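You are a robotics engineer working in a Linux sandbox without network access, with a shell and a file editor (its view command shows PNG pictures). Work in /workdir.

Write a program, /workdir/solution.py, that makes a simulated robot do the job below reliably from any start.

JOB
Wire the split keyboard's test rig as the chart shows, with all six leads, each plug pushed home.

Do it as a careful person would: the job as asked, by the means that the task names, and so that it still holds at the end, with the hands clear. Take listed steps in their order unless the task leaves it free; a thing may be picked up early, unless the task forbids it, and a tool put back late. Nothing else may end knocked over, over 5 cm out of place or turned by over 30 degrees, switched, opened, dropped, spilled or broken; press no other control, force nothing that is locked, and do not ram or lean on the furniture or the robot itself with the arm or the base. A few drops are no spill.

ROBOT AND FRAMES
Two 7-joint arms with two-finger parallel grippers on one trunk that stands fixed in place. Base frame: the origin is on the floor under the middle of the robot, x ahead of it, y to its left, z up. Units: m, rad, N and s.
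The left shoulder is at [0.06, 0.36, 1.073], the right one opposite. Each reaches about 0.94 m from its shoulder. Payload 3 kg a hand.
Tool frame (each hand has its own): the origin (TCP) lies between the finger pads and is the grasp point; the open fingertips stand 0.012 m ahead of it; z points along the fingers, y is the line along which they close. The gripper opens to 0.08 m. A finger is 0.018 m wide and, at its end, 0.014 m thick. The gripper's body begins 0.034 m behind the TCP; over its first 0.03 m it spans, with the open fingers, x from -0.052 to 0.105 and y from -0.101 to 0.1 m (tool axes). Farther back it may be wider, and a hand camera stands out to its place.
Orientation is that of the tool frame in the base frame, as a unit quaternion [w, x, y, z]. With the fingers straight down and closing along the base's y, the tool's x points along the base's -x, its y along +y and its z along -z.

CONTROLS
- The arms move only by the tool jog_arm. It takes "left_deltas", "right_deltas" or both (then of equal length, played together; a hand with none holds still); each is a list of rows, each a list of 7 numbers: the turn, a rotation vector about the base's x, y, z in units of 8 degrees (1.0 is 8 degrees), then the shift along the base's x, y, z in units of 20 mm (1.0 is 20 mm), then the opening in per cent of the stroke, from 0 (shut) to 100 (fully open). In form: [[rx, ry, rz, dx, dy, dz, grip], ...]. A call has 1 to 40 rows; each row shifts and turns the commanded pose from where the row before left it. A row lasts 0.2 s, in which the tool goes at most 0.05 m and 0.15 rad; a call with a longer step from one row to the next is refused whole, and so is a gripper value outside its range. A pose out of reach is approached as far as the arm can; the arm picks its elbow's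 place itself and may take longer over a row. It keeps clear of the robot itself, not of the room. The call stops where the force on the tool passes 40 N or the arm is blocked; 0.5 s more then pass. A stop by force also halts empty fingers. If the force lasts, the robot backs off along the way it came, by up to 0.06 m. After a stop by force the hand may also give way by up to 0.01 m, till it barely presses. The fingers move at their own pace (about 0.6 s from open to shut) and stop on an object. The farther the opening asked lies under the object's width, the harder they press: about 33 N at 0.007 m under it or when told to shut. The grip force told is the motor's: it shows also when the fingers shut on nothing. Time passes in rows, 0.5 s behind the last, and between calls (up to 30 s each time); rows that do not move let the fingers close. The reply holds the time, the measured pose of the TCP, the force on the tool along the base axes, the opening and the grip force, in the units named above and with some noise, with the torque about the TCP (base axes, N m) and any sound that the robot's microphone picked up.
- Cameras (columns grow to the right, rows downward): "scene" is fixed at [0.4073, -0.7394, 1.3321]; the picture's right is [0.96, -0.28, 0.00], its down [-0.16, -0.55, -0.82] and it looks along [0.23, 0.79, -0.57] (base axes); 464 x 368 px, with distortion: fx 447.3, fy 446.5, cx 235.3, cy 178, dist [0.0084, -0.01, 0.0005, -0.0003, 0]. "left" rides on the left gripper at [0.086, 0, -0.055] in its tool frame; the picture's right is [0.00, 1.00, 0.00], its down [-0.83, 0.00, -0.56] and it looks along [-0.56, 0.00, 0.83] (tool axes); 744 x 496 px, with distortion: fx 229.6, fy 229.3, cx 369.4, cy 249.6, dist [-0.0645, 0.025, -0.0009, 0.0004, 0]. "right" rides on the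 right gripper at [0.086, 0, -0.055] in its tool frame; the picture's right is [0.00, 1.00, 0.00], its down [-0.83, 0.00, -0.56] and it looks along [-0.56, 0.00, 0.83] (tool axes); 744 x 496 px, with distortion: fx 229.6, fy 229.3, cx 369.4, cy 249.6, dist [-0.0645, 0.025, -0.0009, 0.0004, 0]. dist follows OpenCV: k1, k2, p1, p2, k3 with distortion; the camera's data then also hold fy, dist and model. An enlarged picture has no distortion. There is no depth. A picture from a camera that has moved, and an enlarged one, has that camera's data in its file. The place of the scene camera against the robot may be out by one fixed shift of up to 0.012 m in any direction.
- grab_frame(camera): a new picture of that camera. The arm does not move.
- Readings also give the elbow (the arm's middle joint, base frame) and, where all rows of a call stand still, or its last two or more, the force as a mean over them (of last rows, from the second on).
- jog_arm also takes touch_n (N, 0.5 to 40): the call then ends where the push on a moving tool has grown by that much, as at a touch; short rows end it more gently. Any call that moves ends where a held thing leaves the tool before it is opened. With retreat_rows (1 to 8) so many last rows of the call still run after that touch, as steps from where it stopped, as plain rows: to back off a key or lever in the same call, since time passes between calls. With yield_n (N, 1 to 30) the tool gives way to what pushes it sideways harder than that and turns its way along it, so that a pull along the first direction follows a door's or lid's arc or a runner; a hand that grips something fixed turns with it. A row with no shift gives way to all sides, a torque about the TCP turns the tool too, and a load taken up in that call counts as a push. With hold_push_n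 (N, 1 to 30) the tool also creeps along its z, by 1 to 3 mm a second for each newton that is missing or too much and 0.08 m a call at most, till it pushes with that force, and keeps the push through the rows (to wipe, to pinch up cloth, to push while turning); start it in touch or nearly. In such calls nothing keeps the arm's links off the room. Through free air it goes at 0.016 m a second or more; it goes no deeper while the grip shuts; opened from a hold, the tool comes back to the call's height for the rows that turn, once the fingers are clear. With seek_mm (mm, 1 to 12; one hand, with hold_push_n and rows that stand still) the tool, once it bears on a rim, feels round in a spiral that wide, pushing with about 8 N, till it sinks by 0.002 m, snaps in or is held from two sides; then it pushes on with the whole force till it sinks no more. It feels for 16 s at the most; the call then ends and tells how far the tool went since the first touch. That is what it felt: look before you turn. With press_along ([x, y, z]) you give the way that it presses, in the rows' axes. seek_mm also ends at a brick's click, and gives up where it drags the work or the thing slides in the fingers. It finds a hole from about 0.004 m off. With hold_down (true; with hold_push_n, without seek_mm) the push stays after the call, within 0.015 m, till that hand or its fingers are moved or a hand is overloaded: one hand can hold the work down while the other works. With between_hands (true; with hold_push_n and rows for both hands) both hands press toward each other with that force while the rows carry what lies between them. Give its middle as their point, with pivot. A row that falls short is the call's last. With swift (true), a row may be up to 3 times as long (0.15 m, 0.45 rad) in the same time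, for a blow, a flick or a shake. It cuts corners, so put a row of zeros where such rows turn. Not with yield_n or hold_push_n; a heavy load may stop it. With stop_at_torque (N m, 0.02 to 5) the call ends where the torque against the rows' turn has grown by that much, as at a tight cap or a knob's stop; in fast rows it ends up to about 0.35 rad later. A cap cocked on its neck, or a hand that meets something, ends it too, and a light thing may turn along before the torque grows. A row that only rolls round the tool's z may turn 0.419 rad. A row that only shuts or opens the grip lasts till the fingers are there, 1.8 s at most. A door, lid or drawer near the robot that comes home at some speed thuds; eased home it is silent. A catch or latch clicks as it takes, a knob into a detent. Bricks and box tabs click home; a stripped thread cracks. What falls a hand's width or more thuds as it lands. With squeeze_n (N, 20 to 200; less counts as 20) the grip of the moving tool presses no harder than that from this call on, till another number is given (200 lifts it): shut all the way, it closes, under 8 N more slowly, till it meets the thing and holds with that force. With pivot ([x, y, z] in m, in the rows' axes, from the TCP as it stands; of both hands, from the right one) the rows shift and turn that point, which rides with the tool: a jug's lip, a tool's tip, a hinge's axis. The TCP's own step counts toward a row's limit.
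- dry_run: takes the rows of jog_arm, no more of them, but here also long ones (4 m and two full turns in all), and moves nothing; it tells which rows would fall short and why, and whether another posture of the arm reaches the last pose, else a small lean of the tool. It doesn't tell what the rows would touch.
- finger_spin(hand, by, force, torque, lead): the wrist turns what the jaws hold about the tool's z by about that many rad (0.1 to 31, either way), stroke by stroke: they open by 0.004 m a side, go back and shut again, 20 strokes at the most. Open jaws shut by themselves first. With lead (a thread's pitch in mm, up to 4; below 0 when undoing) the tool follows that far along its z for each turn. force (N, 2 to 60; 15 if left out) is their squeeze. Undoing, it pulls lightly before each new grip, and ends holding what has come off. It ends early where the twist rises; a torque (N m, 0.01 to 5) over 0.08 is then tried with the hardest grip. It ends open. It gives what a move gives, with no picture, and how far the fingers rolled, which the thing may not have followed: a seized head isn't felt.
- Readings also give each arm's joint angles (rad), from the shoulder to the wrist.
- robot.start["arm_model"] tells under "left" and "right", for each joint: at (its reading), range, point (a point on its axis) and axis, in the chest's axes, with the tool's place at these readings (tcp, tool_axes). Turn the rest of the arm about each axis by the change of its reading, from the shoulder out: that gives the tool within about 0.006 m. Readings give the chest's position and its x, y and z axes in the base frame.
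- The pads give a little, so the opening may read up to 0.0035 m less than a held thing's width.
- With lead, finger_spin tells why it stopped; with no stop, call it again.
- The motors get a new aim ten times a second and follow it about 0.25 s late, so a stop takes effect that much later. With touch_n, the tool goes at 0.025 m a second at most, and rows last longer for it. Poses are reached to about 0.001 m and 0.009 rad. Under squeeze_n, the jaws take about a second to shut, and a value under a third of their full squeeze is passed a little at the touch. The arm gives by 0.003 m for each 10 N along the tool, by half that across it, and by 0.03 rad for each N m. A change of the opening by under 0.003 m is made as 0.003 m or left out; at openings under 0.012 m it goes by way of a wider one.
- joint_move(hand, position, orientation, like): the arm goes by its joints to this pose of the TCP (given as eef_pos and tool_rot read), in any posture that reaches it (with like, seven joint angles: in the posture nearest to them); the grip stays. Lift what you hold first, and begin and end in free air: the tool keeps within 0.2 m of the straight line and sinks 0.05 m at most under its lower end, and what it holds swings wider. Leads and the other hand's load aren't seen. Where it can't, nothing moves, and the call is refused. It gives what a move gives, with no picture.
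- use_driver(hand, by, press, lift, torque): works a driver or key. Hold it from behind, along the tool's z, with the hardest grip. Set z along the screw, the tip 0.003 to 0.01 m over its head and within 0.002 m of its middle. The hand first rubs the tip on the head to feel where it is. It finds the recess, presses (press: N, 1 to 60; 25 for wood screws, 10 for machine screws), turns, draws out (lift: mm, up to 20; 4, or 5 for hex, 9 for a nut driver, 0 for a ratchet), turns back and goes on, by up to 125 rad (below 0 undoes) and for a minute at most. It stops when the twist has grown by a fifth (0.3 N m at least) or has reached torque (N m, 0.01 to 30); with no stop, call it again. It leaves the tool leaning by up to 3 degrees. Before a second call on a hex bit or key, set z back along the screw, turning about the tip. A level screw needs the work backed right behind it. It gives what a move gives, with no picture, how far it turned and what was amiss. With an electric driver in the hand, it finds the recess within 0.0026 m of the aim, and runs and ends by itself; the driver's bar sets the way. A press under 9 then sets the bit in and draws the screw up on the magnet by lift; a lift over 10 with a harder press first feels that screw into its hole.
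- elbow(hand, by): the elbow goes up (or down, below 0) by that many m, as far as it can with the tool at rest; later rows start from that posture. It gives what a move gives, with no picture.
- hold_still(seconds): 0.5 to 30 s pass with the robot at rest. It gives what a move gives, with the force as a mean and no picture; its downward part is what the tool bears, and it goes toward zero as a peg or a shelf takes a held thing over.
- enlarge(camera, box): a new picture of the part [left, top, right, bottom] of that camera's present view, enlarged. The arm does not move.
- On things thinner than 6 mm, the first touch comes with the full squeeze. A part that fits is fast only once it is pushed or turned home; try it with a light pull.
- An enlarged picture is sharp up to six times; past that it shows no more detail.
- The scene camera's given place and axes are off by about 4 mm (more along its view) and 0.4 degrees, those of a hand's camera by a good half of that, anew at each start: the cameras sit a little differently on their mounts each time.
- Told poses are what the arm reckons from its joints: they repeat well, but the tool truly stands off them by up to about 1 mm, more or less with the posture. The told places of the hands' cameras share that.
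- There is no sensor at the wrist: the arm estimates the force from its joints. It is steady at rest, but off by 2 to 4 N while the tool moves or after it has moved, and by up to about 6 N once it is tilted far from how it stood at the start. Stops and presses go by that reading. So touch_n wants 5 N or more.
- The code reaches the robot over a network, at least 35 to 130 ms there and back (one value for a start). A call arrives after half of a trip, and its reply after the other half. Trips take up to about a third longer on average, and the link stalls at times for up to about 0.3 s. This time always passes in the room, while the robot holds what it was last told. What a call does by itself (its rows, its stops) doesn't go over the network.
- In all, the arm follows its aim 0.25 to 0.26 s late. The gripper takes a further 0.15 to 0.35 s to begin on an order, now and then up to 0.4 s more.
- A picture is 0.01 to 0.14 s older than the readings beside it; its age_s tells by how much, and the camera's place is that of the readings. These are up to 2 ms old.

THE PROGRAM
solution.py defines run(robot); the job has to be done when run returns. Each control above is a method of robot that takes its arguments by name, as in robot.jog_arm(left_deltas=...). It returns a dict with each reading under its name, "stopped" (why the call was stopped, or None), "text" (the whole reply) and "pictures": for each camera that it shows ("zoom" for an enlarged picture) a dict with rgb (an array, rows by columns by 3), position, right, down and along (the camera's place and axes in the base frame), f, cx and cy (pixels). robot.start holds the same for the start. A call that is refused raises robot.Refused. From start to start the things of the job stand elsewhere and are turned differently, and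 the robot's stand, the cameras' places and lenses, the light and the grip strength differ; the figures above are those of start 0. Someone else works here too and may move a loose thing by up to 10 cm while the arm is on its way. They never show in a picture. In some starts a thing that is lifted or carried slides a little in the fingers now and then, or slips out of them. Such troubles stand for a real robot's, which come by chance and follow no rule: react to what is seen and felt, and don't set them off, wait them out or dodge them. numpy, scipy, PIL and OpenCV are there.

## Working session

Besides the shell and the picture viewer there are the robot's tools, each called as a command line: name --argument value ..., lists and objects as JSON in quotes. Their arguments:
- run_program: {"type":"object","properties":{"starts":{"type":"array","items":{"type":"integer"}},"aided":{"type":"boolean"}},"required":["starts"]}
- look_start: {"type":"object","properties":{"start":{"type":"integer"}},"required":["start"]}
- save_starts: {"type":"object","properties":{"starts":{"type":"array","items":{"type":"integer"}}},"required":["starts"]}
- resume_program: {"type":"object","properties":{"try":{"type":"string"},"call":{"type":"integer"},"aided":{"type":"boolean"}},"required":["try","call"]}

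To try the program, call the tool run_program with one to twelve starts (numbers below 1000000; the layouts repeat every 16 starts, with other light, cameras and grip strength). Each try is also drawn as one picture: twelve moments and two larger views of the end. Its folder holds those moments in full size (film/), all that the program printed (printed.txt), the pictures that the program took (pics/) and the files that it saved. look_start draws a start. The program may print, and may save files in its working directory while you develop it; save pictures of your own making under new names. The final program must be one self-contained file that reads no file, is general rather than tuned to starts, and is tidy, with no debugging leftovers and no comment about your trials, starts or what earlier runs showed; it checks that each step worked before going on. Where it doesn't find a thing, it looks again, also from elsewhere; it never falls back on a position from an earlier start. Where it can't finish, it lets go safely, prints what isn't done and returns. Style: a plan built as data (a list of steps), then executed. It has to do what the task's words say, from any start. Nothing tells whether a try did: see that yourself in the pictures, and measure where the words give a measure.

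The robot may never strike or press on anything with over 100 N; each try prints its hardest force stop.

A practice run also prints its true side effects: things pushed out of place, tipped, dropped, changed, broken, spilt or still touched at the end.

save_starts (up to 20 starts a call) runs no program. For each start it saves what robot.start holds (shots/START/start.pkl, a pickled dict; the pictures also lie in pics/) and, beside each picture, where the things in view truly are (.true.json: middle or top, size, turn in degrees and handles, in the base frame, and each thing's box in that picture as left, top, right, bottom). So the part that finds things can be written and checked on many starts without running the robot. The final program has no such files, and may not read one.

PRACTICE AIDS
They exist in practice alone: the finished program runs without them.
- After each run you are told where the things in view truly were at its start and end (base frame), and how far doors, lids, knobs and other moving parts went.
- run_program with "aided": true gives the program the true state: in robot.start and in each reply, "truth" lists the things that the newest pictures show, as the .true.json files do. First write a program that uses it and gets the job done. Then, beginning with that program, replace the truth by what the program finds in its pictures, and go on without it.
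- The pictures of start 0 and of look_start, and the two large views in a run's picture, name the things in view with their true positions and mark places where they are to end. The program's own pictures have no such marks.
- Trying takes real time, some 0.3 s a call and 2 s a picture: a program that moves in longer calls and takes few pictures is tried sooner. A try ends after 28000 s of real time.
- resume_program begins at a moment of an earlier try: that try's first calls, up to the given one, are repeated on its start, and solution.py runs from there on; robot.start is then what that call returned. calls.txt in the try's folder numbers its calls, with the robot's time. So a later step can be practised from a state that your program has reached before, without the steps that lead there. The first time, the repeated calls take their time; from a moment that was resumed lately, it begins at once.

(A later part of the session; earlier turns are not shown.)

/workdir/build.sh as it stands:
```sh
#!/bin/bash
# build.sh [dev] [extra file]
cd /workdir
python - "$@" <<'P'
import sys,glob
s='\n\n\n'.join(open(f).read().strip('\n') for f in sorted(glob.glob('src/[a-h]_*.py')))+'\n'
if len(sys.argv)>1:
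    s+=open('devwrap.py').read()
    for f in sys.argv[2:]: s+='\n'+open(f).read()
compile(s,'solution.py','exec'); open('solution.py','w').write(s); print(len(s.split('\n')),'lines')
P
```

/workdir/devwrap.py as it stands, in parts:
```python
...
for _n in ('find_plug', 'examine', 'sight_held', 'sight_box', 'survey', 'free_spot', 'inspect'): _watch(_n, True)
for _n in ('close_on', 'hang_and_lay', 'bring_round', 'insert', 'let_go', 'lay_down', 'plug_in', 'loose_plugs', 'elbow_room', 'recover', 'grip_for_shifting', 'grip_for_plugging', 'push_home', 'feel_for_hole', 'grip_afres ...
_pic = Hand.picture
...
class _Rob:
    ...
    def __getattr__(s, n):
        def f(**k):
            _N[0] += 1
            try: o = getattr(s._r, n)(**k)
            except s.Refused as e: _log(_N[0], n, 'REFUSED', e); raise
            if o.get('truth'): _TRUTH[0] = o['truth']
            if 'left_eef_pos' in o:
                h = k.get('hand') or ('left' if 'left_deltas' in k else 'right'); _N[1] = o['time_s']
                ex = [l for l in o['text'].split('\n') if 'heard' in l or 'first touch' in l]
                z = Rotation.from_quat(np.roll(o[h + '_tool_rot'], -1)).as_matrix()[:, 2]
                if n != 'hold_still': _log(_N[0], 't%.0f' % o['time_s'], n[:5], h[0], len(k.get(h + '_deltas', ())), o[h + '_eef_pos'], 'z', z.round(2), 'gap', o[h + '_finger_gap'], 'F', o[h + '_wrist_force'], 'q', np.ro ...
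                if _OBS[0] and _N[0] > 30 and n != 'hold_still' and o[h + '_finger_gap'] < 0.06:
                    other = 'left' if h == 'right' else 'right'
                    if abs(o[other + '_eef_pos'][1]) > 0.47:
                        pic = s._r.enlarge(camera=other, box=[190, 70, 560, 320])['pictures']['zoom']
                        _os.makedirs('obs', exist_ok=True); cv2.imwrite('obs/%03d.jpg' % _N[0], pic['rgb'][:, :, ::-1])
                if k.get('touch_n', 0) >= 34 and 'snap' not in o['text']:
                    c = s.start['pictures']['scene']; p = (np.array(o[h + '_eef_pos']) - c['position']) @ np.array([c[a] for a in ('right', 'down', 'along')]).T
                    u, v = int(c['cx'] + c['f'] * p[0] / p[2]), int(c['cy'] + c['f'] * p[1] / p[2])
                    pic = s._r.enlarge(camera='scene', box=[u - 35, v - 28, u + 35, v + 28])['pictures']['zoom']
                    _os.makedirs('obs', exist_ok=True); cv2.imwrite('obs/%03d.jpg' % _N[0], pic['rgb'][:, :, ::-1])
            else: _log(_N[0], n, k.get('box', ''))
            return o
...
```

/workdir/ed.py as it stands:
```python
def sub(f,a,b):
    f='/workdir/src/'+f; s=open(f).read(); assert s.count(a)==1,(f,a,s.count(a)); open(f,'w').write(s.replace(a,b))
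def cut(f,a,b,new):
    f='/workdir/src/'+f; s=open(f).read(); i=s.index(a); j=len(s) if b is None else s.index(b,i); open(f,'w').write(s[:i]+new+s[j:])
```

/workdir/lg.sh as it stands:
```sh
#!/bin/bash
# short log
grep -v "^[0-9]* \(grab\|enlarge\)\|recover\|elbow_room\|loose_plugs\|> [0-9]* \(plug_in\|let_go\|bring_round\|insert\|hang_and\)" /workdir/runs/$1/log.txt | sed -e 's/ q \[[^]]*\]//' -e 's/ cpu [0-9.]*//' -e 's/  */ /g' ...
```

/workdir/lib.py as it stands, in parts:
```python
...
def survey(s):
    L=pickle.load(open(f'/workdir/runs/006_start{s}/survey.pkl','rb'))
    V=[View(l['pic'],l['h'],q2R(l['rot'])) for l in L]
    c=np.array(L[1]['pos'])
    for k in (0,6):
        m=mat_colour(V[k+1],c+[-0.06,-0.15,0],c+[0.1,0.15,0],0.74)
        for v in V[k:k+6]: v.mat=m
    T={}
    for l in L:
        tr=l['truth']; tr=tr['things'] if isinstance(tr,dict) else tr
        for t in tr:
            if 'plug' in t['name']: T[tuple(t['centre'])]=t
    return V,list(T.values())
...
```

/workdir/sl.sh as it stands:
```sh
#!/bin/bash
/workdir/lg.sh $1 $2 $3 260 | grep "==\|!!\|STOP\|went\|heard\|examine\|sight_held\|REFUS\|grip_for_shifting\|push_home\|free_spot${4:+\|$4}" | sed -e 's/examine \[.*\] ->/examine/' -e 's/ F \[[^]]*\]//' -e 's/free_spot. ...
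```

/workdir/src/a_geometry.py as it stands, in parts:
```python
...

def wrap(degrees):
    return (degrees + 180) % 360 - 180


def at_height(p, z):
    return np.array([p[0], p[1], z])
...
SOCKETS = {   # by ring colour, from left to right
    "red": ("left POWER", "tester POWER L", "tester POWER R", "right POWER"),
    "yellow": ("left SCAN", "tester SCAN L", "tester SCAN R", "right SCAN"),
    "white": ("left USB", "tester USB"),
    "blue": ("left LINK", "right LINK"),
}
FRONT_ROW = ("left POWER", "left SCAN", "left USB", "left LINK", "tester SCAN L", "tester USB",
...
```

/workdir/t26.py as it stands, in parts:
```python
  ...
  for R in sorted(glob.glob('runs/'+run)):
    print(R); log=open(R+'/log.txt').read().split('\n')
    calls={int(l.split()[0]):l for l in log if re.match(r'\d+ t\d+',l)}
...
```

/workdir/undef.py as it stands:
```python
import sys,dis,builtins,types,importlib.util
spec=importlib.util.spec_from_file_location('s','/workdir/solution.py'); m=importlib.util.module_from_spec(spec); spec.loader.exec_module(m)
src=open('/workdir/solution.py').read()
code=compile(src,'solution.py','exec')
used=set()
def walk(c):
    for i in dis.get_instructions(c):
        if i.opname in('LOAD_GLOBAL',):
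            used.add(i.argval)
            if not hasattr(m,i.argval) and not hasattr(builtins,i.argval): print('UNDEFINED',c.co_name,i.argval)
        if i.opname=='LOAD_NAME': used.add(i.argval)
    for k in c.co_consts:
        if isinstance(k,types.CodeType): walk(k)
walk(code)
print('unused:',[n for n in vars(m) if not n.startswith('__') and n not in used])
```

```bash
cd /workdir && python - <<'E'
from ed import *
sub('a_geometry.py','''def wrap(degrees):
    return (degrees + 180) % 360 - 180


''','')
sub('a_geometry.py','''"right POWER")



def box_of''','''"right POWER")


def box_of''')
s=open('devwrap.py').read()
s=s.replace("if k.get('touch_n', 0) >= 34 and 'snap' not in o['text']:","if k.get('touch_n', 0) == 10:")
open('devwrap.py','w').write(s)
E
cat > ss.sh <<'E'
#!/bin/bash
# ss.sh RUN : one line a step
python - "$@" <<'P'
import sys,re,glob
for R in sorted(sum((glob.glob('/workdir/runs/'+a) for a in sys.argv[1:]),[])):
    print('#',R.split('/')[-1]); out=[]; seek=None
    for l in open(R+'/log.txt'):
        if l.startswith('=='):
            m=re.match(r'== (\d+) (\w+) \[\. ?(.*)\]',l)
            out.append('\n%s %s:'%(m[1],m[3].replace('tester','t').replace('left','l').replace('right','r')[:22]) if m[2]=='plug_in' else ' '+m[2].upper()+m[1])
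        elif '!! plug_in' in l: out.append(' !!'+l.split('plug_in')[1].strip()[:60])
        elif 'REFUSED' in l: out.append(' ref')
        elif 'limit at' in l: out.append(' F40@'+l.split()[0])
        elif 'blocked' in l: out.append(' BLK@'+l.split()[0])
        elif 'grip_for_shifting' in l: out.append(' sh' if '-> True' in l else ' sh-')
        elif 'grip_for_plugging' in l and '-> False' in l: out.append(' g-')
        elif ' examine ' in l and '-> [None' in l: out.append(' ex-')
        elif ' feel_for_hole ' in l: seek=int(l.split()[1]); out.append('' if '-> True' in l else ' miss')
        elif ' push_home ' in l: out.append(' p%d%s'%(int(l.split()[1])-seek-2,'' if '-> True' in l else '-FAIL'))
        elif ' grip_afresh ' in l: out.append(' afresh')
        elif 'Traceback' in l: out.append(' CRASH')
        if 'heard' in l and ('pop' in l or 'thud' in l): out.append(' %s@%s'%('POP' if 'pop' in l else 'thud',l.split()[0]))
    steps=''.join(out).strip().split('\n')
    print(' | '.join(s if len(s.split(':')[1].split())>1 else s.split(':')[1].strip() for s in steps))
P
E
chmod +x ss.sh; ./build.sh && python undef.py; ./build.sh dev; ./ss.sh '013_*'
```

```text
1352 lines
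unused: ['run']
1433 lines
# 013_start33
p0 | 68 red l POWER: sh p0 | p0 | p0 | p0 | p1 | p1 | p0 | p0 | p0 | p2 | p0
# 013_start43
p0 | p0 | p0 | p0 | p0 | p0 | p1 | p0 | 268 yellow t SCAN R: g- sh p0 | 318 yellow r SCAN: F40@332 ref p1 | p0 | p1
# 013_start44
p0 | 63 red l POWER: sh p0 | 107 red t POWER R: sh p0 | 155 red r POWER: sh p0 | p0 | p0 | 257 yellow t SCAN L: F40@271 p4-FAIL !!the plug sits too crooked for its socket RECOVER296 | 306 yellow t SCAN L: sh sh p1 | p0 | p0 | p0 | p0 | p1
# 013_start50
p1 | 69 red l POWER: p4-FAIL !!the plug sits too crooked for its socket RECOVER102 | p1 | 138 red t POWER R: sh miss p4-FAIL !!the plug sits too crooked for its socket RECOVER203 | p0 | 243 red r POWER: sh F40@286 p4-FAIL p4-FAIL !!the plug sits too crooked for its socket RECOVER309 | 319 red r POWER: p4-FAIL !!the plug sits too crooked for its socket RECOVER352 | 362 red r POWER: p4-FAIL !!the plug sits too crooked for its socket RECOVER395 ref | p0 | p0 | p0 | p0 | p0 | p0 | p0 | p0
```

run_program --starts '[50,53,54,55,56,57,58,63]' --aided true

```text
start 50: the program ran to its end; ended at 1430 s after 911 calls; force stops 0; side effects: none; picture: runs/016_start50/film.png
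truly, at the start (base frame, m): yellow scan lead middle [0.58, 0.218, 0.743]; yellow plug middle [0.686, 0.242, 0.745], turned -88.0 degrees; yellow plug middle [0.687, 0.2, 0.745], turned -88.0 degrees; red power lead middle [0.599, 0.111, 0.743]; red plug middle [0.703, 0.138, 0.746], turned -87.0 degrees; red plug middle [0.705, 0.096, 0.746], turned -87.0 degrees; blue link lead middle [0.597, 0.046, 0.743]; blue plug middle [0.704, 0.065, 0.745], turned -91.0 degrees; blue plug middle [0.703, 0.023, 0.745], turned -91.0 degrees; white usb lead middle [0.613, -0.085, 0.745]; white plug middle [0.705, -0.034, 0.744], turned -72.0 degrees; white plug middle [0.718, -0.075, 0.744], turned -72.0 degrees; red power lead middle [0.519, -0.074, 0.742]; red plug middle [0.625, -0.062, 0.746], turned -95.0 degrees; red plug middle [0.621, -0.103, 0.746], turned -95.0 degrees; yellow scan lead middle [0.557, -0.216, 0.743]
truly, at the end (base frame, m): yellow scan lead middle [0.81, 0.111, 0.821]; yellow plug middle [0.791, 0.035, 0.791], turned 84.0 degrees; yellow plug middle [0.791, 0.172, 0.791], turned -53.0 degrees; red power lead middle [0.858, 0.114, 0.82]; red plug middle [0.833, 0.014, 0.793], turned 92.0 degrees; red plug middle [0.791, 0.212, 0.793], turned -42.0 degrees; blue link lead middle [0.79, -0.014, 0.823]; blue plug middle [0.791, -0.11, 0.791], turned -159.0 degrees; blue plug middle [0.791, 0.09, 0.791], turned 93.0 degrees; white usb lead middle [0.687, 0.042, 0.789]; white plug middle [0.525, 0.023, 0.744], turned -83.0 degrees; white plug middle [0.79, -0.01, 0.794], turned 90.0 degrees; red power lead middle [0.848, -0.122, 0.827]; red plug middle [0.791, -0.227, 0.793], turned -61.0 degrees; red plug middle [0.833, -0.034, 0.793], turned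 103.0 degrees; yellow scan lead middle [0.837, -0.112, 0.839]
plug the white lead into left USB: the plug could not be gripped
plug the white lead into left USB: the plug could not be gripped
plug the white lead into left USB: the plug could not be gripped
plug the yellow lead into tester SCAN R: the plug sits too crooked for its socket
Not done: plug the white lead into left USB

start 53: the program ran to its end; ended at 984 s after 569 calls; force stops 0; side effects: none; picture: runs/016_start53/film.png
truly, at the start (base frame, m): yellow scan lead middle [0.572, 0.217, 0.743]; yellow plug middle [0.679, 0.194, 0.745], turned -113.0 degrees; yellow plug middle [0.663, 0.156, 0.745], turned -113.0 degrees; red power lead middle [0.591, 0.138, 0.743]; red plug middle [0.693, 0.108, 0.746], turned -118.0 degrees; red plug middle [0.673, 0.071, 0.746], turned -118.0 degrees; blue link lead middle [0.576, -0.045, 0.743]; blue plug middle [0.674, 0.0, 0.745], turned -71.0 degrees; blue plug middle [0.686, -0.04, 0.745], turned -83.0 degrees; white usb lead middle [0.604, -0.106, 0.742]; white plug middle [0.708, -0.081, 0.744], turned -86.0 degrees; white plug middle [0.709, -0.123, 0.744], turned -89.0 degrees; red power lead middle [0.554, -0.212, 0.743]; red plug middle [0.655, -0.178, 0.746], turned -82.0 degrees; red plug middle [0.661, -0.219, 0.746], turned -82.0 degrees; yellow scan lead middle [0.615, -0.328, 0.743]
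truly, at the end (base frame, m): yellow scan lead middle [0.772, 0.033, 0.791]; yellow plug middle [0.791, 0.122, 0.791], turned 16.0 degrees; red power lead middle [0.861, 0.069, 0.82]; blue link lead middle [0.797, -0.055, 0.81]; blue plug middle [0.8, -0.17, 0.791], turned -127.0 degrees; blue plug middle [0.791, 0.04, 0.791], turned 101.0 degrees; white usb lead middle [0.806, 0.016, 0.807]; white plug middle [0.791, -0.061, 0.794], turned 90.0 degrees; white plug middle [0.791, 0.08, 0.794], turned -90.0 degrees; red power lead middle [0.865, -0.187, 0.814]; red plug middle [0.804, -0.287, 0.793], turned 176.0 degrees; red plug middle [0.833, -0.084, 0.793], turned 83.0 degrees; yellow scan lead middle [0.792, -0.172, 0.793]; yellow plug middle [0.803, -0.242, 0.791], turned -151.0 degrees; yellow plug middle [0.791, -0.105, 0.791], turned 80.0 degrees; scrap tray middle [0.616, 0.32, 0.752], turned -90.0 degrees
plug the yellow lead into tester SCAN L: the plug did not go home
All six leads are plugged in.

start 54: the program ran to its end; ended at 932 s after 547 calls; force stops 0; side effects: none; picture: runs/016_start54/film.png
truly, at the start (base frame, m): yellow scan lead middle [0.557, 0.123, 0.743]; yellow plug middle [0.63, 0.204, 0.745], turned -54.0 degrees; yellow plug middle [0.655, 0.171, 0.745], turned -54.0 degrees; red power lead middle [0.544, 0.087, 0.743]; red plug middle [0.644, 0.125, 0.746], turned -74.0 degrees; red plug middle [0.65, 0.085, 0.746], turned -81.0 degrees; blue link lead middle [0.555, 0.005, 0.743]; blue plug middle [0.663, 0.023, 0.745], turned -92.0 degrees; blue plug middle [0.661, -0.019, 0.745], turned -92.0 degrees; white usb lead middle [0.553, -0.084, 0.742]; white plug middle [0.658, -0.066, 0.744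], turned -92.0 degrees; white plug middle [0.657, -0.108, 0.744], turned -92.0 degrees; red power lead middle [0.572, -0.206, 0.743]; red plug middle [0.675, -0.179, 0.746], turned -87.0 degrees; red plug middle [0.678, -0.221, 0.746], turned -87.0 degrees; yellow scan lead middle [0.472, -0.326, 0.742]
truly, at the end (base frame, m): yellow scan lead middle [0.751, 0.067, 0.816]; yellow plug middle [0.741, -0.015, 0.791], turned 104.0 degrees; yellow plug middle [0.741, 0.122, 0.791], turned -32.0 degrees; red power lead middle [0.774, 0.066, 0.812]; red plug middle [0.783, -0.036, 0.794], turned 102.0 degrees; red plug middle [0.741, 0.163, 0.794], turned -102.0 degrees; blue link lead middle [0.753, -0.045, 0.825]; blue plug middle [0.741, -0.16, 0.791], turned 171.0 degrees; blue plug middle [0.741, 0.04, 0.791], turned 84.0 degrees; white usb lead middle [0.745, 0.004, 0.805]; white plug middle [0.741, -0.06, 0.794], turned 90.0 degrees; white plug middle [0.741, 0.08, 0.794], turned -90.0 degrees; red power lead middle [0.812, -0.188, 0.816]; red plug middle [0.741, -0.277, 0.794], turned 89.0 degrees; red plug middle [0.783, -0.084, 0.793], turned 82.0 degrees; yellow scan lead middle [0.754, -0.171, 0.822]
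All six leads are plugged in.

start 55: the program ran to its end; ended at 957 s after 636 calls; force stops 0; side effects: none; picture: runs/016_start55/film.png
truly, at the start (base frame, m): yellow scan lead middle [0.643, 0.176, 0.743]; yellow plug middle [0.745, 0.214, 0.745], turned -81.0 degrees; yellow plug middle [0.752, 0.172, 0.745], turned -81.0 degrees; red power lead middle [0.546, 0.005, 0.743]; red plug middle [0.642, 0.048, 0.746], turned -72.0 degrees; red plug middle [0.653, 0.011, 0.746], turned -84.0 degrees; blue link lead middle [0.569, -0.054, 0.743]; blue plug middle [0.677, -0.035, 0.745], turned -88.0 degrees; blue plug middle [0.675, -0.076, 0.745], turned -92.0 degrees; white usb lead middle [0.537, -0.126, 0.742]; white plug middle [0.644, -0.118, 0.744], turned -98.0 degrees; white plug middle [0.638, -0.16, 0.744], turned -98.0 degrees; red power lead middle [0.52, -0.21, 0.743]; red plug middle [0.625, -0.195, 0.746], turned -93.0 degrees; red plug middle [0.623, -0.236, 0.746], turned -93.0 degrees; yellow scan lead middle [0.474, -0.317, 0.742]
truly, at the end (base frame, m): yellow scan lead middle [0.643, 0.176, 0.743]; yellow plug middle [0.745, 0.214, 0.745], turned -81.0 degrees; yellow plug middle [0.752, 0.172, 0.745], turned -81.0 degrees; red power lead middle [0.81, 0.017, 0.816]; red plug middle [0.783, -0.086, 0.793], turned 93.0 degrees; red plug middle [0.741, 0.112, 0.793], turned -35.0 degrees; blue link lead middle [0.751, -0.105, 0.813]; blue plug middle [0.735, -0.219, 0.791], turned -174.0 degrees; blue plug middle [0.741, -0.01, 0.791], turned 97.0 degrees; white usb lead middle [0.738, -0.068, 0.806]; white plug middle [0.741, -0.11, 0.794], turned 90.0 degrees; white plug middle [0.741, 0.03, 0.794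], turned -90.0 degrees; red power lead middle [0.777, -0.242, 0.818]; red plug middle [0.736, -0.336, 0.793], turned 168.0 degrees; red plug middle [0.783, -0.134, 0.793], turned 97.0 degrees; yellow scan lead middle [0.763, -0.243, 0.82]
plug the yellow lead into tester SCAN L: the plug could not be gripped
plug the yellow lead into tester SCAN L: the plug could not be gripped
plug the yellow lead into tester SCAN L: the plug could not be gripped
plug the yellow lead into left SCAN: the plug could not be gripped
plug the yellow lead into left SCAN: the plug could not be gripped
plug the yellow lead into left SCAN: the plug could not be gripped
Not done: plug the yellow lead into tester SCAN L; plug the yellow lead into left SCAN

start 56: the program ran to its end; ended at 843 s after 461 calls; force stops 0; side effects: none; picture: runs/016_start56/film.png
truly, at the start (base frame, m): yellow scan lead middle [0.56, 0.118, 0.744]; yellow plug middle [0.642, 0.189, 0.745], turned -62.0 degrees; yellow plug middle [0.664, 0.153, 0.745], turned -61.0 degrees; red power lead middle [0.548, 0.071, 0.744]; red plug middle [0.657, 0.079, 0.746], turned -90.0 degrees; red plug middle [0.646, 0.042, 0.746], turned -96.0 degrees; blue link lead middle [0.553, -0.01, 0.743]; blue plug middle [0.661, 0.001, 0.745], turned -96.0 degrees; blue plug middle [0.657, -0.041, 0.745], turned -95.0 degrees; white usb lead middle [0.546, -0.09, 0.742]; white plug middle [0.653, -0.092, 0.744], turned -102.0 degrees; white plug middle [0.644, -0.133, 0.744], turned -102.0 degrees; red power lead middle [0.552, -0.244, 0.743]; red plug middle [0.648, -0.198, 0.746], turned -76.0 degrees; red plug middle [0.658, -0.239, 0.746], turned -76.0 degrees; yellow scan lead middle [0.566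, -0.364, 0.742]
truly, at the end (base frame, m): yellow scan lead middle [0.739, 0.064, 0.821]; yellow plug middle [0.741, -0.015, 0.791], turned 107.0 degrees; yellow plug middle [0.723, 0.14, 0.791], turned -76.0 degrees; red power lead middle [0.755, 0.074, 0.796]; red plug middle [0.783, -0.036, 0.793], turned 80.0 degrees; red plug middle [0.681, 0.188, 0.747], turned 71.0 degrees; blue link lead middle [0.747, -0.055, 0.813]; blue plug middle [0.745, -0.167, 0.791], turned -149.0 degrees; blue plug middle [0.724, 0.058, 0.791], turned 80.0 degrees; white usb lead middle [0.771, 0.016, 0.808]; white plug middle [0.74, -0.06, 0.794], turned 90.0 degrees; white plug middle [0.723, 0.098, 0.794], turned 90.0 degrees; red power lead middle [0.782, -0.192, 0.82]; red plug middle [0.746, -0.284, 0.794], turned -178.0 degrees; red plug middle [0.783, -0.084, 0.793], turned 96.0 degrees; yellow scan lead middle [0.779, -0.171, 0.823]
All six leads are plugged in.

start 57: the program ran to its end; ended at 1290 s after 749 calls; force stops 0; side effects: none; picture: runs/016_start57/film.png
truly, at the start (base frame, m): yellow scan lead middle [0.617, 0.287, 0.743]; yellow plug middle [0.695, 0.363, 0.745], turned -56.0 degrees; yellow plug middle [0.718, 0.328, 0.745], turned -57.0 degrees; red power lead middle [0.568, 0.231, 0.744]; red plug middle [0.673, 0.249, 0.746], turned -92.0 degrees; red plug middle [0.672, 0.206, 0.746], turned -92.0 degrees; blue link lead middle [0.589, 0.158, 0.743]; blue plug middle [0.697, 0.171, 0.745], turned -95.0 degrees; blue plug middle [0.693, 0.129, 0.745], turned -95.0 degrees; white usb lead middle [0.593, 0.086, 0.742]; white plug middle [0.698, 0.071, 0.744], turned -109.0 degrees; white plug middle [0.684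, 0.032, 0.744], turned -109.0 degrees; red power lead middle [0.561, -0.007, 0.743]; red plug middle [0.666, -0.025, 0.746], turned -111.0 degrees; red plug middle [0.651, -0.064, 0.746], turned -111.0 degrees; yellow scan lead middle [0.598, -0.16, 0.743]
truly, at the end (base frame, m): yellow scan lead middle [0.849, 0.198, 0.819]; yellow plug middle [0.791, 0.272, 0.791], turned 113.0 degrees; red power lead middle [0.859, 0.22, 0.812]; red plug middle [0.791, 0.312, 0.795], turned 125.0 degrees; blue link lead middle [0.797, 0.091, 0.813]; blue plug middle [0.791, -0.01, 0.791], turned -176.0 degrees; white usb lead middle [0.52, 0.085, 0.697]; white plug middle [0.591, 0.073, 0.749], turned -45.0 degrees; white plug middle [0.488, 0.09, 0.534], turned 157.0 degrees; red power lead middle [0.858, -0.034, 0.818]; red plug middle [0.79, -0.127, 0.794], turned -143.0 degrees; red plug middle [0.833, 0.066, 0.793], turned 96.0 degrees; yellow scan lead middle [0.787, -0.011, 0.792]; yellow plug middle [0.791, -0.082, 0.791], turned -149.0 degrees; yellow plug middle [0.791, 0.045, 0.791], turned 83.0 degrees; scrap tray middle [0.616, 0.47, 0.752], turned -90.0 degrees
plug the white lead into tester USB: the plug did not go home
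plug the white lead into tester USB: the plug could not be gripped
plug the white lead into tester USB: the plug could not be gripped
plug the white lead into left USB: the left arm has no clear way
plug the white lead into left USB: the left arm has no clear way
plug the white lead into left USB: the left arm has no clear way
Not done: plug the white lead into tester USB; plug the white lead into left USB

start 58: the program ran to its end; ended at 838 s after 474 calls; force stops 0; side effects: none; picture: runs/016_start58/film.png
truly, at the start (base frame, m): yellow scan lead middle [0.609, 0.324, 0.743]; yellow plug middle [0.717, 0.341, 0.745], turned -92.0 degrees; yellow plug middle [0.715, 0.299, 0.745], turned -92.0 degrees; red power lead middle [0.611, 0.174, 0.743]; red plug middle [0.717, 0.168, 0.746], turned -105.0 degrees; red plug middle [0.706, 0.127, 0.746], turned -105.0 degrees; blue link lead middle [0.577, 0.067, 0.743]; blue plug middle [0.684, 0.087, 0.745], turned -91.0 degrees; blue plug middle [0.683, 0.045, 0.745], turned -91.0 degrees; white usb lead middle [0.596, 0.003, 0.742]; white plug middle [0.703, 0.008, 0.744], turned -99.0 degrees; white plug middle [0.696, -0.033, 0.744], turned -99.0 degrees; red power lead middle [0.597, -0.106, 0.743]; red plug middle [0.702, -0.086, 0.746], turned -90.0 degrees; red plug middle [0.701, -0.128, 0.746], turned -90.0 degrees; yellow scan lead middle [0.614, -0.23, 0.743]
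truly, at the end (base frame, m): yellow scan lead middle [0.791, 0.144, 0.808]; yellow plug middle [0.791, 0.085, 0.791], turned 95.0 degrees; yellow plug middle [0.794, 0.226, 0.791], turned -6.0 degrees; red power lead middle [0.864, 0.171, 0.823]; red plug middle [0.833, 0.064, 0.793], turned 84.0 degrees; red plug middle [0.794, 0.266, 0.793], turned 100.0 degrees; blue link lead middle [0.8, 0.057, 0.818]; blue plug middle [0.787, -0.062, 0.791], turned -124.0 degrees; blue plug middle [0.794, 0.144, 0.791], turned 93.0 degrees; white usb lead middle [0.8, 0.082, 0.802]; white plug middle [0.791, 0.04, 0.794], turned 90.0 degrees; white plug middle [0.794, 0.184, 0.794], turned -90.0 degrees; red power lead middle [0.858, -0.088, 0.814]; red plug middle [0.785, -0.179, 0.794], turned 96.0 degrees; red plug middle [0.833, 0.016, 0.793], turned 93.0 degrees; yellow scan lead middle [0.812, -0.084, 0.819]
All six leads are plugged in.

start 63: the program ran to its end; ended at 860 s after 492 calls; force stops 1, the hardest at 40 N; side effects: none; picture: runs/016_start63/film.png
truly, at the start (base frame, m): yellow scan lead middle [0.452, 0.216, 0.743]; yellow plug middle [0.56, 0.205, 0.745], turned -107.0 degrees; yellow plug middle [0.548, 0.165, 0.745], turned -107.0 degrees; red power lead middle [0.408, -0.048, 0.742]; red plug middle [0.51, -0.016, 0.746], turned -83.0 degrees; red plug middle [0.514, -0.057, 0.746], turned -84.0 degrees; blue link lead middle [0.497, -0.063, 0.743]; blue plug middle [0.58, 0.008, 0.745], turned -60.0 degrees; blue plug middle [0.601, -0.028, 0.745], turned -67.0 degrees; white usb lead middle [0.513, -0.124, 0.746]; white plug middle [0.613, -0.084, 0.744], turned -74.0 degrees; white plug middle [0.618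, -0.124, 0.744], turned -84.0 degrees; red power lead middle [0.495, -0.238, 0.743]; red plug middle [0.598, -0.21, 0.746], turned -86.0 degrees; red plug middle [0.6, -0.252, 0.746], turned -86.0 degrees; yellow scan lead middle [0.389, -0.181, 0.739]
truly, at the end (base frame, m): yellow scan lead middle [0.699, 0.075, 0.813]; yellow plug middle [0.691, -0.015, 0.791], turned 102.0 degrees; yellow plug middle [0.691, 0.122, 0.791], turned -10.0 degrees; red power lead middle [0.758, 0.074, 0.828]; red plug middle [0.691, 0.162, 0.793], turned -55.0 degrees; red plug middle [0.733, -0.036, 0.793], turned 93.0 degrees; blue link lead middle [0.701, -0.042, 0.832]; blue plug middle [0.691, -0.16, 0.791], turned -112.0 degrees; blue plug middle [0.691, 0.04, 0.791], turned 92.0 degrees; white usb lead middle [0.702, 0.01, 0.811]; white plug middle [0.691, -0.06, 0.794], turned 92.0 degrees; white plug middle [0.691, 0.08, 0.794], turned -89.0 degrees; red power lead middle [0.762, -0.185, 0.821]; red plug middle [0.691, -0.277, 0.793], turned 72.0 degrees; red plug middle [0.733, -0.084, 0.793], turned 99.0 degrees; yellow scan lead middle [0.708, -0.18, 0.822]
All six leads are plugged in.
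```

```bash
cd /workdir; cp -r src old/src_016; ./ss.sh '016_*' | cut -c1-900
```

```text
# 016_start50
p4 | p2 | 99 red t POWER R: sh sh g- sh- p7 | p4 | p3 | 286 white l USB: g- sh g- sh g- sh g- sh g- sh !!the plug could not be gripped RECOVER411 | 411 white l USB: g- sh g- sh g- sh g- sh g- sh !!the plug could not be gripped RECOVER536 | 536 white l USB: g- sh g- sh g- sh g- sh g- sh !!the plug could not be gripped RECOVER661 | p10 | p3 | 732 yellow t SCAN R: !!the plug sits too crooked for its socket RECOVER757 | p3 | p3 | 828 blue l LINK: sh thud@862 p4 | p3
# 016_start53
p5 | p3 | p10 | p3 | p7 | 205 white l USB: sh sh p5 | 274 yellow t SCAN L: p21-FAIL !!the plug did not go home RECOVER326 | p19 | p4 | p8 | p3 | p16 | p3
# 016_start54
p3 | 72 red l POWER: sh p4 | p3 | p2 | p5 | p3 | 246 yellow t SCAN L: sh- sh- p3 | p8 | p3 | p9 | p9 | p5
# 016_start55
p3 | p4 | 95 red t POWER R: ref p4 | p2 | p2 | p4 | 221 yellow t SCAN L: sh- sh- g- sh- g- sh- g- sh- !!the plug could not be gripped RECOVER274 | 274 yellow t SCAN L: sh- sh- g- sh- g- sh- g- sh- !!the plug could not be gripped RECOVER319 | 319 yellow t SCAN L: sh- sh- g- sh- g- sh- g- sh- !!the plug could not be gripped RECOVER364 | 364 yellow l SCAN: sh- sh- g- sh- g- sh- g- sh- !!the plug could not be gripped RECOVER409 | 409 yellow l SCAN: sh- sh- g- sh- g- sh- g- sh- !!the plug could not be gripped RECOVER454 | 454 yellow l SCAN: sh- g- sh- g- sh- g- sh- g- sh- !!the plug could not be gripped RECOVER499 | p7 | p3 | p3 | p7
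# 016_start56
p3 | p3 | p3 | p3 | p3 | p3 | 219 yellow t SCAN L: POP@231 p3 | p8 | 295 yellow t SCAN R: g- sh p9 | p8 | p9 | p7
# 016_start57
p3 | 71 red l POWER: sh p3 | p3 | p5 | 182 white t USB: p26-FAIL !!the plug did not go home RECOVER238 | 248 white t USB: sh sh sh sh sh thud@342 !!the plug could not be gripped RECOVER345 | 345 white t USB: g- sh g- sh g- sh sh g- sh !!the plug could not be gripped RECOVER461 | 461 white l USB: sh ex- ex- !!the left arm has no clear way RECOVER514 | 514 white l USB: !!the left arm has no clear way RECOVER529 | 529 white l USB: !!the left arm has no clear way RECOVER544 | 544 yellow t SCAN L: ref p3 | p3 | p3 | p8 | p5 | p5
# 016_start58
p3 | p4 | p4 | p3 | p3 | 200 white l USB: sh sh p2 | p6 | p8 | p9 | p3 | p3 | p4
# 016_start63
38 red t POWER L: sh p3 | p3 | 117 red t POWER R: ref p3 | 151 red r POWER: sh ref p2 | p2 | p3 | 260 yellow t SCAN L: F40@277 p8 | 301 yellow l SCAN: p21-FAIL afresh p28 | p7 | 392 yellow r SCAN: ref p8 | p3 | p2
```

```bash
cd /workdir && f() { ./lg.sh $1 $2 $3 200 | grep -v "^ > [0-9]* \(take_aim\|sight_box\|feel\|close_on\|grip_for\)" | sed -e 's/jog_a //' -e 's/gap [0-9.]* //' -e 's/^\([0-9]*\) t[0-9]* /\1 /' -e 's/ z \[[^]]*\]//'| cut -c1-100; }; f 016_start53 296 326; echo; f 016_start57 204 238
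```

```text
 > 297 sight_held [left held([-5.7348 -0.0947 12.06 ] ang 74.1 q0.81)] -> None
300 l 10 [0.7804, -0.0144, 0.8192] F [0.1, -1.5, 2.4] 
301 l 3 [0.7826, -0.0152, 0.8043] F [-0.5, -2.2, 1.7] STOP: sank went: [0.0021, -0.0001, -0.005]
302 l 16 [0.7825, -0.0152, 0.8043] F [-1.2, -1.7, 2.0] STOP: touch T7
303 l 3 [0.7824, -0.0151, 0.8043] F [3.1, -2.7, 10.3] 
304 l 1 [0.7823, -0.0151, 0.8043] F [1.4, -1.7, 15.4] 
305 l 1 [0.7823, -0.0152, 0.804] F [0.0, -0.9, 18.4] 
306 l 1 [0.7822, -0.0151, 0.8036] F [1.2, -2.3, 19.0] 
307 l 1 [0.7821, -0.0151, 0.8032] F [0.7, -2.3, 19.8] 
308 l 1 [0.7819, -0.0151, 0.8026] F [5.7, -3.4, 18.3] 
309 l 1 [0.7804, -0.0152, 0.801] F [2.5, -1.4, 18.9] 
310 l 1 [0.7797, -0.0151, 0.8008] F [4.7, -3.8, 18.5] 
311 l 1 [0.7796, -0.015, 0.8003] F [-0.2, -2.9, 23.3] 
312 l 1 [0.7792, -0.0149, 0.7995] F [7.5, -5.9, 19.6] 
313 l 2 [0.7793, -0.015, 0.7987] F [-3.2, -4.7, 22.1] 
314 l 2 [0.7808, -0.0153, 0.798] F [-6.4, -0.8, 21.6] 
315 l 1 [0.7811, -0.0153, 0.7976] F [-13.1, 2.0, 24.0] 
316 l 1 [0.7816, -0.0151, 0.797] F [-16.5, 2.8, 25.0] 
317 l 3 [0.7811, -0.015, 0.7967] F [0.1, -3.4, 18.0] 
318 l 1 [0.7805, -0.0151, 0.7965] F [-5.1, -0.1, 25.9] 
319 l 1 [0.7799, -0.0151, 0.7959] F [2.8, -5.3, 20.6] 
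320 l 1 [0.7798, -0.0151, 0.7958] F [0.6, -3.1, 25.9] 
321 l 1 [0.7797, -0.0151, 0.7957] F [4.9, -4.9, 24.0] 
322 l 1 [0.7797, -0.0151, 0.7957] F [4.6, -3.8, 27.3] 
323 l 2 [0.7799, -0.0153, 0.7951] F [-4.4, -1.8, 28.2] 
324 l 3 [0.7804, -0.0153, 0.7959] F [-1.4, -1.8, 3.9] 
 > 324 push_home [left held([-5.7348 -0.0947 12.06 ] ang 74.1 q0.81) tester SCAN L] -> False
325 l 8 [0.7807, -0.0154, 0.8038] F [-2.3, -0.6, 3.8] T10
326 l 6 [0.7795, -0.0154, 0.8361] F [-0.5, -1.6, 1.6] 
 !! insert the plug did not go home
 !! plug_in the plug did not go home

 > 205 sight_held [left held([-5.5542 -0.2668 12.3804] ang 71.9 q0.94)] -> None
207 l 10 [0.7802, 0.0895, 0.8149] F [-1.5, -1.4, -1.9] 
208 l 3 [0.7766, 0.0896, 0.8032] F [8.9, 0.4, 6.6] went: [-0.0042, -0.0002, -0.0041]
209 l 16 [0.7764, 0.0897, 0.8033] F [7.3, -0.7, -3.0] STOP: touch T7
210 l 3 [0.7765, 0.0896, 0.8034] F [5.4, 0.7, 7.7] 
211 l 1 [0.7764, 0.0896, 0.8033] F [3.9, 1.2, 11.4] 
212 l 1 [0.7762, 0.0896, 0.8032] F [3.5, 0.4, 15.9] 
213 l 1 [0.7763, 0.0895, 0.8032] F [-1.5, 2.9, 17.9] 
214 l 1 [0.7769, 0.0894, 0.8029] F [-4.3, 2.6, 18.5] 
215 l 2 [0.7768, 0.0895, 0.8027] F [5.2, -0.1, 13.8] 
216 l 1 [0.7767, 0.0894, 0.8027] F [5.5, 0.8, 15.6] 
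217 l 2 [0.7756, 0.0897, 0.8023] F [8.4, -0.6, 16.0] 
218 l 1 [0.7735, 0.0895, 0.8016] F [8.7, -0.8, 13.6] 
219 l 1 [0.7732, 0.0895, 0.8015] F [8.2, -0.2, 14.4] 
220 l 1 [0.773, 0.0895, 0.8014] F [7.5, 0.1, 16.2] 
221 l 1 [0.7706, 0.0896, 0.8006] F [8.3, -1.2, 15.2] 
222 l 3 [0.7715, 0.0893, 0.8006] F [-6.6, 2.3, 20.5] 
223 l 1 [0.7716, 0.0893, 0.8006] F [-6.4, 2.1, 20.4] 
224 l 1 [0.772, 0.0893, 0.8006] F [-7.4, 2.4, 22.0] 
225 l 1 [0.7736, 0.0893, 0.8007] F [-7.3, 1.5, 23.8] 
226 l 1 [0.7763, 0.0895, 0.8] F [-6.2, 1.7, 21.6] 
227 l 2 [0.7764, 0.0896, 0.7997] F [4.5, -1.7, 19.5] 
228 l 1 [0.7763, 0.0896, 0.7996] F [5.1, -0.5, 20.5] 
229 l 1 [0.7762, 0.0897, 0.7995] F [3.1, -1.1, 22.6] 
230 l 1 [0.7754, 0.0897, 0.7992] F [9.2, -2.1, 19.6] 
231 l 1 [0.7752, 0.0897, 0.799] F [7.9, -1.6, 21.5] 
232 l 1 [0.7728, 0.0899, 0.7978] F [8.6, -2.8, 20.3] 
233 l 1 [0.7723, 0.0899, 0.7975] F [7.6, -2.3, 21.6] 
234 l 1 [0.77, 0.0899, 0.7964] F [6.9, -2.6, 20.2] 
235 l 1 [0.769, 0.0896, 0.7962] F [4.7, -2.3, 21.8] 
236 l 3 [0.7679, 0.0898, 0.7986] F [4.0, -0.3, -1.4] 
 > 236 push_home [left held([-5.5542 -0.2668 12.3804] ang 71.9 q0.94) tester USB] -> False
237 l 8 [0.7666, 0.0895, 0.8036] F [3.0, -0.3, -4.1] T10
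238 l 5 [0.7669, 0.0899, 0.8332] F [2.0, -0.1, -3.8] 
 !! insert the plug did not go home
 !! plug_in the plug did not go home
```

```bash
cd /workdir && python t26.py 016_start53 016_start57 016_start63 | cut -c1-110 | grep -i "run\|SCAN L\|left SCAN\|USB"; ls runs/016_*/obs
```

```text
runs/016_start53
191 tester USB     r held err [ 1.1  1.1 -2.3] tilt 1 ahead 11.3 78.8,40.3,2.9
262 left USB       r held err [ 0.9  1.1 -2.3] tilt 8 ahead 9.9 79.6,79.8,4.0
297 tester SCAN L  l held err [ 0.5  0.6 -1.6] tilt 1 ahead 9.6 82.6,84.8,4.3
359 tester SCAN L  l held err [-0.0  0.2  0.1] tilt 2 ahead 9.0 80.8,84.9,4.1
404 left SCAN      l held err [ 0.3  0.7 -0.6] tilt 1 ahead 9.0 83.9,21.7,3.4
runs/016_start57
205 tester USB     l held err [-0.7  0.6 -0.3] tilt 1 ahead 10.1 76.6,89.6,3.2
568 tester SCAN L  l held err [-0.7 -0.2 -0.8] tilt 1 ahead 9.1 83.1,34.3,4.8
597 left SCAN      l held err [-0.8 -0.1  1.1] tilt 1 ahead 7.3 82.7,70.3,5.2
runs/016_start63
223 tester USB     r held err [ 0.0 -1.1 -1.4] tilt 0 ahead 9.9 79.1,39.4,4.6
250 left USB       r held err [-0.1 -1.2  0.2] tilt 2 ahead 9.3 81.8,80.4,4.9
286 tester SCAN L  l held err [-0.1 -0.9  0.2] tilt 2 ahead 12.4 76.4,84.6,3.9
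319 left SCAN      l held err [-1.2 -0.4  2.1] tilt 0 ahead 7.3 82.9,23.5,5.5
runs/016_start53/obs:
325.jpg

runs/016_start57/obs:
237.jpg

runs/016_start63/obs:
346.jpg
```

```bash
cd /workdir && ./lg.sh 016_start50 286 345 230 | grep "^ >" | grep -v let_go | sed -e 's/M //g' | cut -c1-210 | head -14; ./lg.sh 016_start50 293 302 200 | grep -v "^ >" | cut -c1-130; echo; ./lg.sh 016_start50 732 757 230 | grep "examine\|sight_held\|!!\|STOP" | cut -c1-200
```

```text
 > 289 find_plug [. white left USB] -> [<white [ 0.6015 -0.0322 0.7433] az160 p0.0 r0 q1.00> .]
 > 295 examine [right <white [ 0.6015 -0.0322 0.7433] az160 p0.0 r0 q1.00>] -> [<white [ 0.6059 -0.0329 0.7468] az160 p-0.0 r20 q0.79> .]
 > 301 close_on [right <white [ 0.6059 -0.0329 0.7468] az160 p-0.0 r20 q0.79> [ 0.6122 -0.0352 0.755 ] 0.0340 [0.0132 0.0166]] -> False
 > 301 grip_for_plugging [right white left USB <white [ 0.6059 -0.0329 0.7468] az160 p-0.0 r20 q0.79> 0.0275] -> False
 > 305 close_on [right held([-0.4409 0. 7.4994] ang 90.0 q0.00) <white [ 0.6059 -0.0329 0.7468] az160 p-0.0 r20 q0.79> [ 0.6059 -0.0329 0.7543] 0.0240 [0.0050 0.0210] 0.0070] -> True
 > 305 grip_for_shifting [right held([-0.4409 0. 7.4994] ang 90.0 q0.00) <white [ 0.6059 -0.0329 0.7468] az160 p-0.0 r20 q0.79> .] -> True
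 > 305 free_spot [. right held([-0.4409 0. 7.4994] ang 90.0 q0.00) white [ 0.6035 -0.0098 0.7388] 0.0360 0.1200 <white [ 0.6059 -0.0329 0.7468] az160 p-0.0 r20 q0.79>] -> [ 0.6035 -0.0153 0.7408]
 > 311 lay_down [right white . <white [ 0.6059 -0.0329 0.7468] az160 p-0.0 r20 q0.79> 0] -> None
 > 314 find_plug [. white left USB] -> [<white [ 0.5995 -0.0123 0.7433] az170 p0.0 r0 q1.00> .]
 > 320 examine [right <white [ 0.5995 -0.0123 0.7433] az170 p0.0 r0 q1.00>] -> [<white [ 0.6044 -0.0134 0.7486] az171 p-0.8 r34 q0.77> .]
 > 326 close_on [right <white [ 0.6044 -0.0134 0.7486] az171 p-0.8 r34 q0.77> [ 0.6111 -0.0145 0.7568] 0.0340 [0.0132 0.0166]] -> False
 > 326 grip_for_plugging [right white left USB <white [ 0.6044 -0.0134 0.7486] az171 p-0.8 r34 q0.77> 0.0275] -> False
 > 330 close_on [right held([0.002 0. 6.7625] ang 91.0 q0.00) <white [ 0.6044 -0.0134 0.7486] az171 p-0.8 r34 q0.77> [ 0.6044 -0.0134 0.7561] 0.0240 [0.0050 0.0210] 0.0070] -> True
 > 330 grip_for_shifting [right held([0.002 0. 6.7625] ang 91.0 q0.00) <white [ 0.6044 -0.0134 0.7486] az171 p-0.8 r34 q0.77> .] -> True
293 t503 jog_a r 2 [0.543, -0.0156, 0.8329] z [-0.12 0.05 -0.99] gap 0.0798 F [0.1, -1.5, 0.4] 
296 t507 jog_a r 2 [0.6119, -0.0354, 0.8148] z [-0.24 0.09 -0.97] gap 0.0338 F [-0.8, -0.8, 0.2] 
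297 t508 jog_a r 3 [0.6128, -0.0347, 0.7741] z [-0.24 0.1 -0.96] gap 0.0338 F [0.2, -0.6, 0.4] 
298 t510 jog_a r 11 [0.6126, -0.0359, 0.7548] z [-0.24 0.1 -0.96] gap 0.0338 F [0.3, -0.8, 1.7] T7
299 t512 jog_a r 1 [0.6126, -0.0358, 0.7548] z [-0.24 0.09 -0.97] gap 0.0168 F [0.2, -0.5, 1.5] 
300 t513 jog_a r 1 [0.6126, -0.0358, 0.7548] z [-0.24 0.09 -0.97] gap 0.0338 F [0.1, -0.5, 1.5] 
301 t515 jog_a r 5 [0.612, -0.0352, 0.8142] z [-0.24 0.1 -0.97] gap 0.0338 F [-0.4, -0.5, -0.7] 
302 t516 jog_a r 2 [0.6057, -0.0325, 0.8144] z [ 0. -0. -1.] gap 0.0239 F [0.0, -2.1, 0.5] 

 > 743 examine [right <yellow [ 0.6635 -0.2418 0.7443] az0 p0.0 r0 q0.98>] -> [<yellow [ 0.6633 -0.2398 0.746 ] az-1 p-0.8 r0 q0.81> .]
 > 756 sight_held [right held([ 3.073 -0.0968 9.6889] ang 71.1 q0.77)] -> None
 !! take_aim the plug sits too crooked for its socket
 !! insert the plug sits too crooked for its socket
 !! plug_in the plug sits too crooked for its socket
```

```bash
cd /workdir && ./lg.sh 016_start56 219 240 230 | sed -e 's/M //g' -e 's/jog_a //' | cut -c1-170; python vd.py 1 2 '016_start56/dump/2[23]*find_plug*' '016_start55/dump/22*find_plug*' '016_start56/dump/23*free_spot*' '016_start50/dump/3[01]*find_plug*'; cat vd.py | head -30
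```

```text
219 t436 r 10 [0.6303, 0.0791, 0.919] z [ 0.98 -0.01 -0.21] gap 0.025 F [-1.7, 0.4, -0.6] 
== 219 plug_in [. yellow tester SCAN L]
220 t441 r 23 [0.5803, 0.0542, 0.9107] z [-0.18 -0. -0.98] gap 0.08 F [0.1, -0.2, -0.2] 
 > 222 find_plug [. yellow tester SCAN L] -> [<yellow [0.6485 0.1882 0.7449] az40 p0.0 r0 q0.96> .]
223 t447 joint r 0 [0.37, -0.5004, 0.97] z [ 0.5 0.5 -0.71] gap 0.08 F [-0.2, -2.2, 0.8] 
224 t452 joint l 0 [0.7258, 0.1731, 0.8349] z [ 0.1 0.09 -0.99] gap 0.08 F [0.3, 1.9, 1.8] 
227 t454 l 2 [0.6782, 0.2263, 0.834] z [ 0.12 0.08 -0.99] gap 0.08 F [9.2, -10.2, -4.1] 
228 t455 l 1 [0.6773, 0.2307, 0.8347] z [ 0.11 0.1 -0.99] gap 0.08 F [6.9, -8.6, -2.4] 
 > 230 examine [left <yellow [0.6485 0.1882 0.7449] az40 p0.0 r0 q0.96>] -> [<yellow [0.6458 0.1883 0.7462] az43 p-1.4 r-0 q0.79> .]
231 t459 l 2 [0.6384, 0.1877, 0.8152] z [ 0.24 0.23 -0.94] gap 0.0288 F [1.7, 0.0, 1.1] heard: pop
232 t460 l 1 [0.6407, 0.1824, 0.8132] z [ 0.24 0.23 -0.94] gap 0.0288 F [0.8, 0.8, 0.9] 
233 t461 l 3 [0.6403, 0.1836, 0.7725] z [ 0.24 0.23 -0.94] gap 0.0288 F [1.1, 0.4, 0.9] 
234 t464 l 10 [0.6397, 0.1815, 0.7563] z [ 0.25 0.22 -0.94] gap 0.0288 F [-0.1, 0.2, 6.1] T7
235 t465 l 1 [0.6395, 0.1812, 0.756] z [ 0.24 0.23 -0.94] gap 0.0096 F [-1.4, -2.0, 5.8] 
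 > 235 close_on [left held([-5.6415 0. 12.396 ] ang 72.0 q0.00) <yellow [0.6458 0.1883 0.7462] az43 p-1.4 r-0 q0.79> [0.6401 0.1829 0.7541] 0.0290 [0.0082 0.0116]] -> Tru
 > 235 grip_for_plugging [left held([-5.6415 0. 12.396 ] ang 72.0 q0.00) yellow tester SCAN L <yellow [0.6458 0.1883 0.7462] az43 p-1.4 r-0 q0.79> 0.0275] -> True
236 t469 l 19 [0.541, 0.1168, 1.158] z [ 0.24 0.23 -0.94] gap 0.0096 F [1.3, -1.1, -1.0] 
 > 238 free_spot [. left held([-5.6415 0. 12.396 ] ang 72.0 q0.00) yellow [0.5405 0.1149 0.7394] 0.0550 0.1200] -> [0.5405 0.1154 0.7414]
239 t477 joint l 0 [0.4797, 0.1262, 1.16] z [-0.18 0. -0.98] gap 0.0096 F [-0.5, 1.2, -0.9] 
240 t481 joint l 0 [0.4789, 0.1262, 1.1401] z [ 0.95 -0. -0.31] gap 0.0096 F [2.5, -2.1, 2.4] 
from lib import *
import sys
ims=[];lab=[]
sc=float(sys.argv[1]); cols=int(sys.argv[2])
for pat in sys.argv[3:]:
  for f in dumps(pat):
    d=load(f); n=f.split('/')[-1][4:-4]
    for v in d['views']:
        P=[]
        if n=='examine' and d['result']: P=[d['result'][0]]
        if n=='sight_held': h=d['after'][0]; P=[h.held.moved(h.place,h.axes)]
        if n=='find_plug' and d['result']: P=[d['result'][0]]
        if n=='standing_plug' and d['result']: P=[d['result']]
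        im=draw(v,P)
        if False:
            for u in v.project(d['result']+RING_RADIUS*CIRCLE): cv2.circle(im,(int(u[0]),int(u[1])),2,(255,0,255),-1)
        if n in('examine','sight_held') and P: print(tag(f),n,ppr(P[0]),near_truth(d,P[0]))
        ims.append(im); lab.append(tag(f))
mont(ims,'view/a.png',cols,sc,lab)
```

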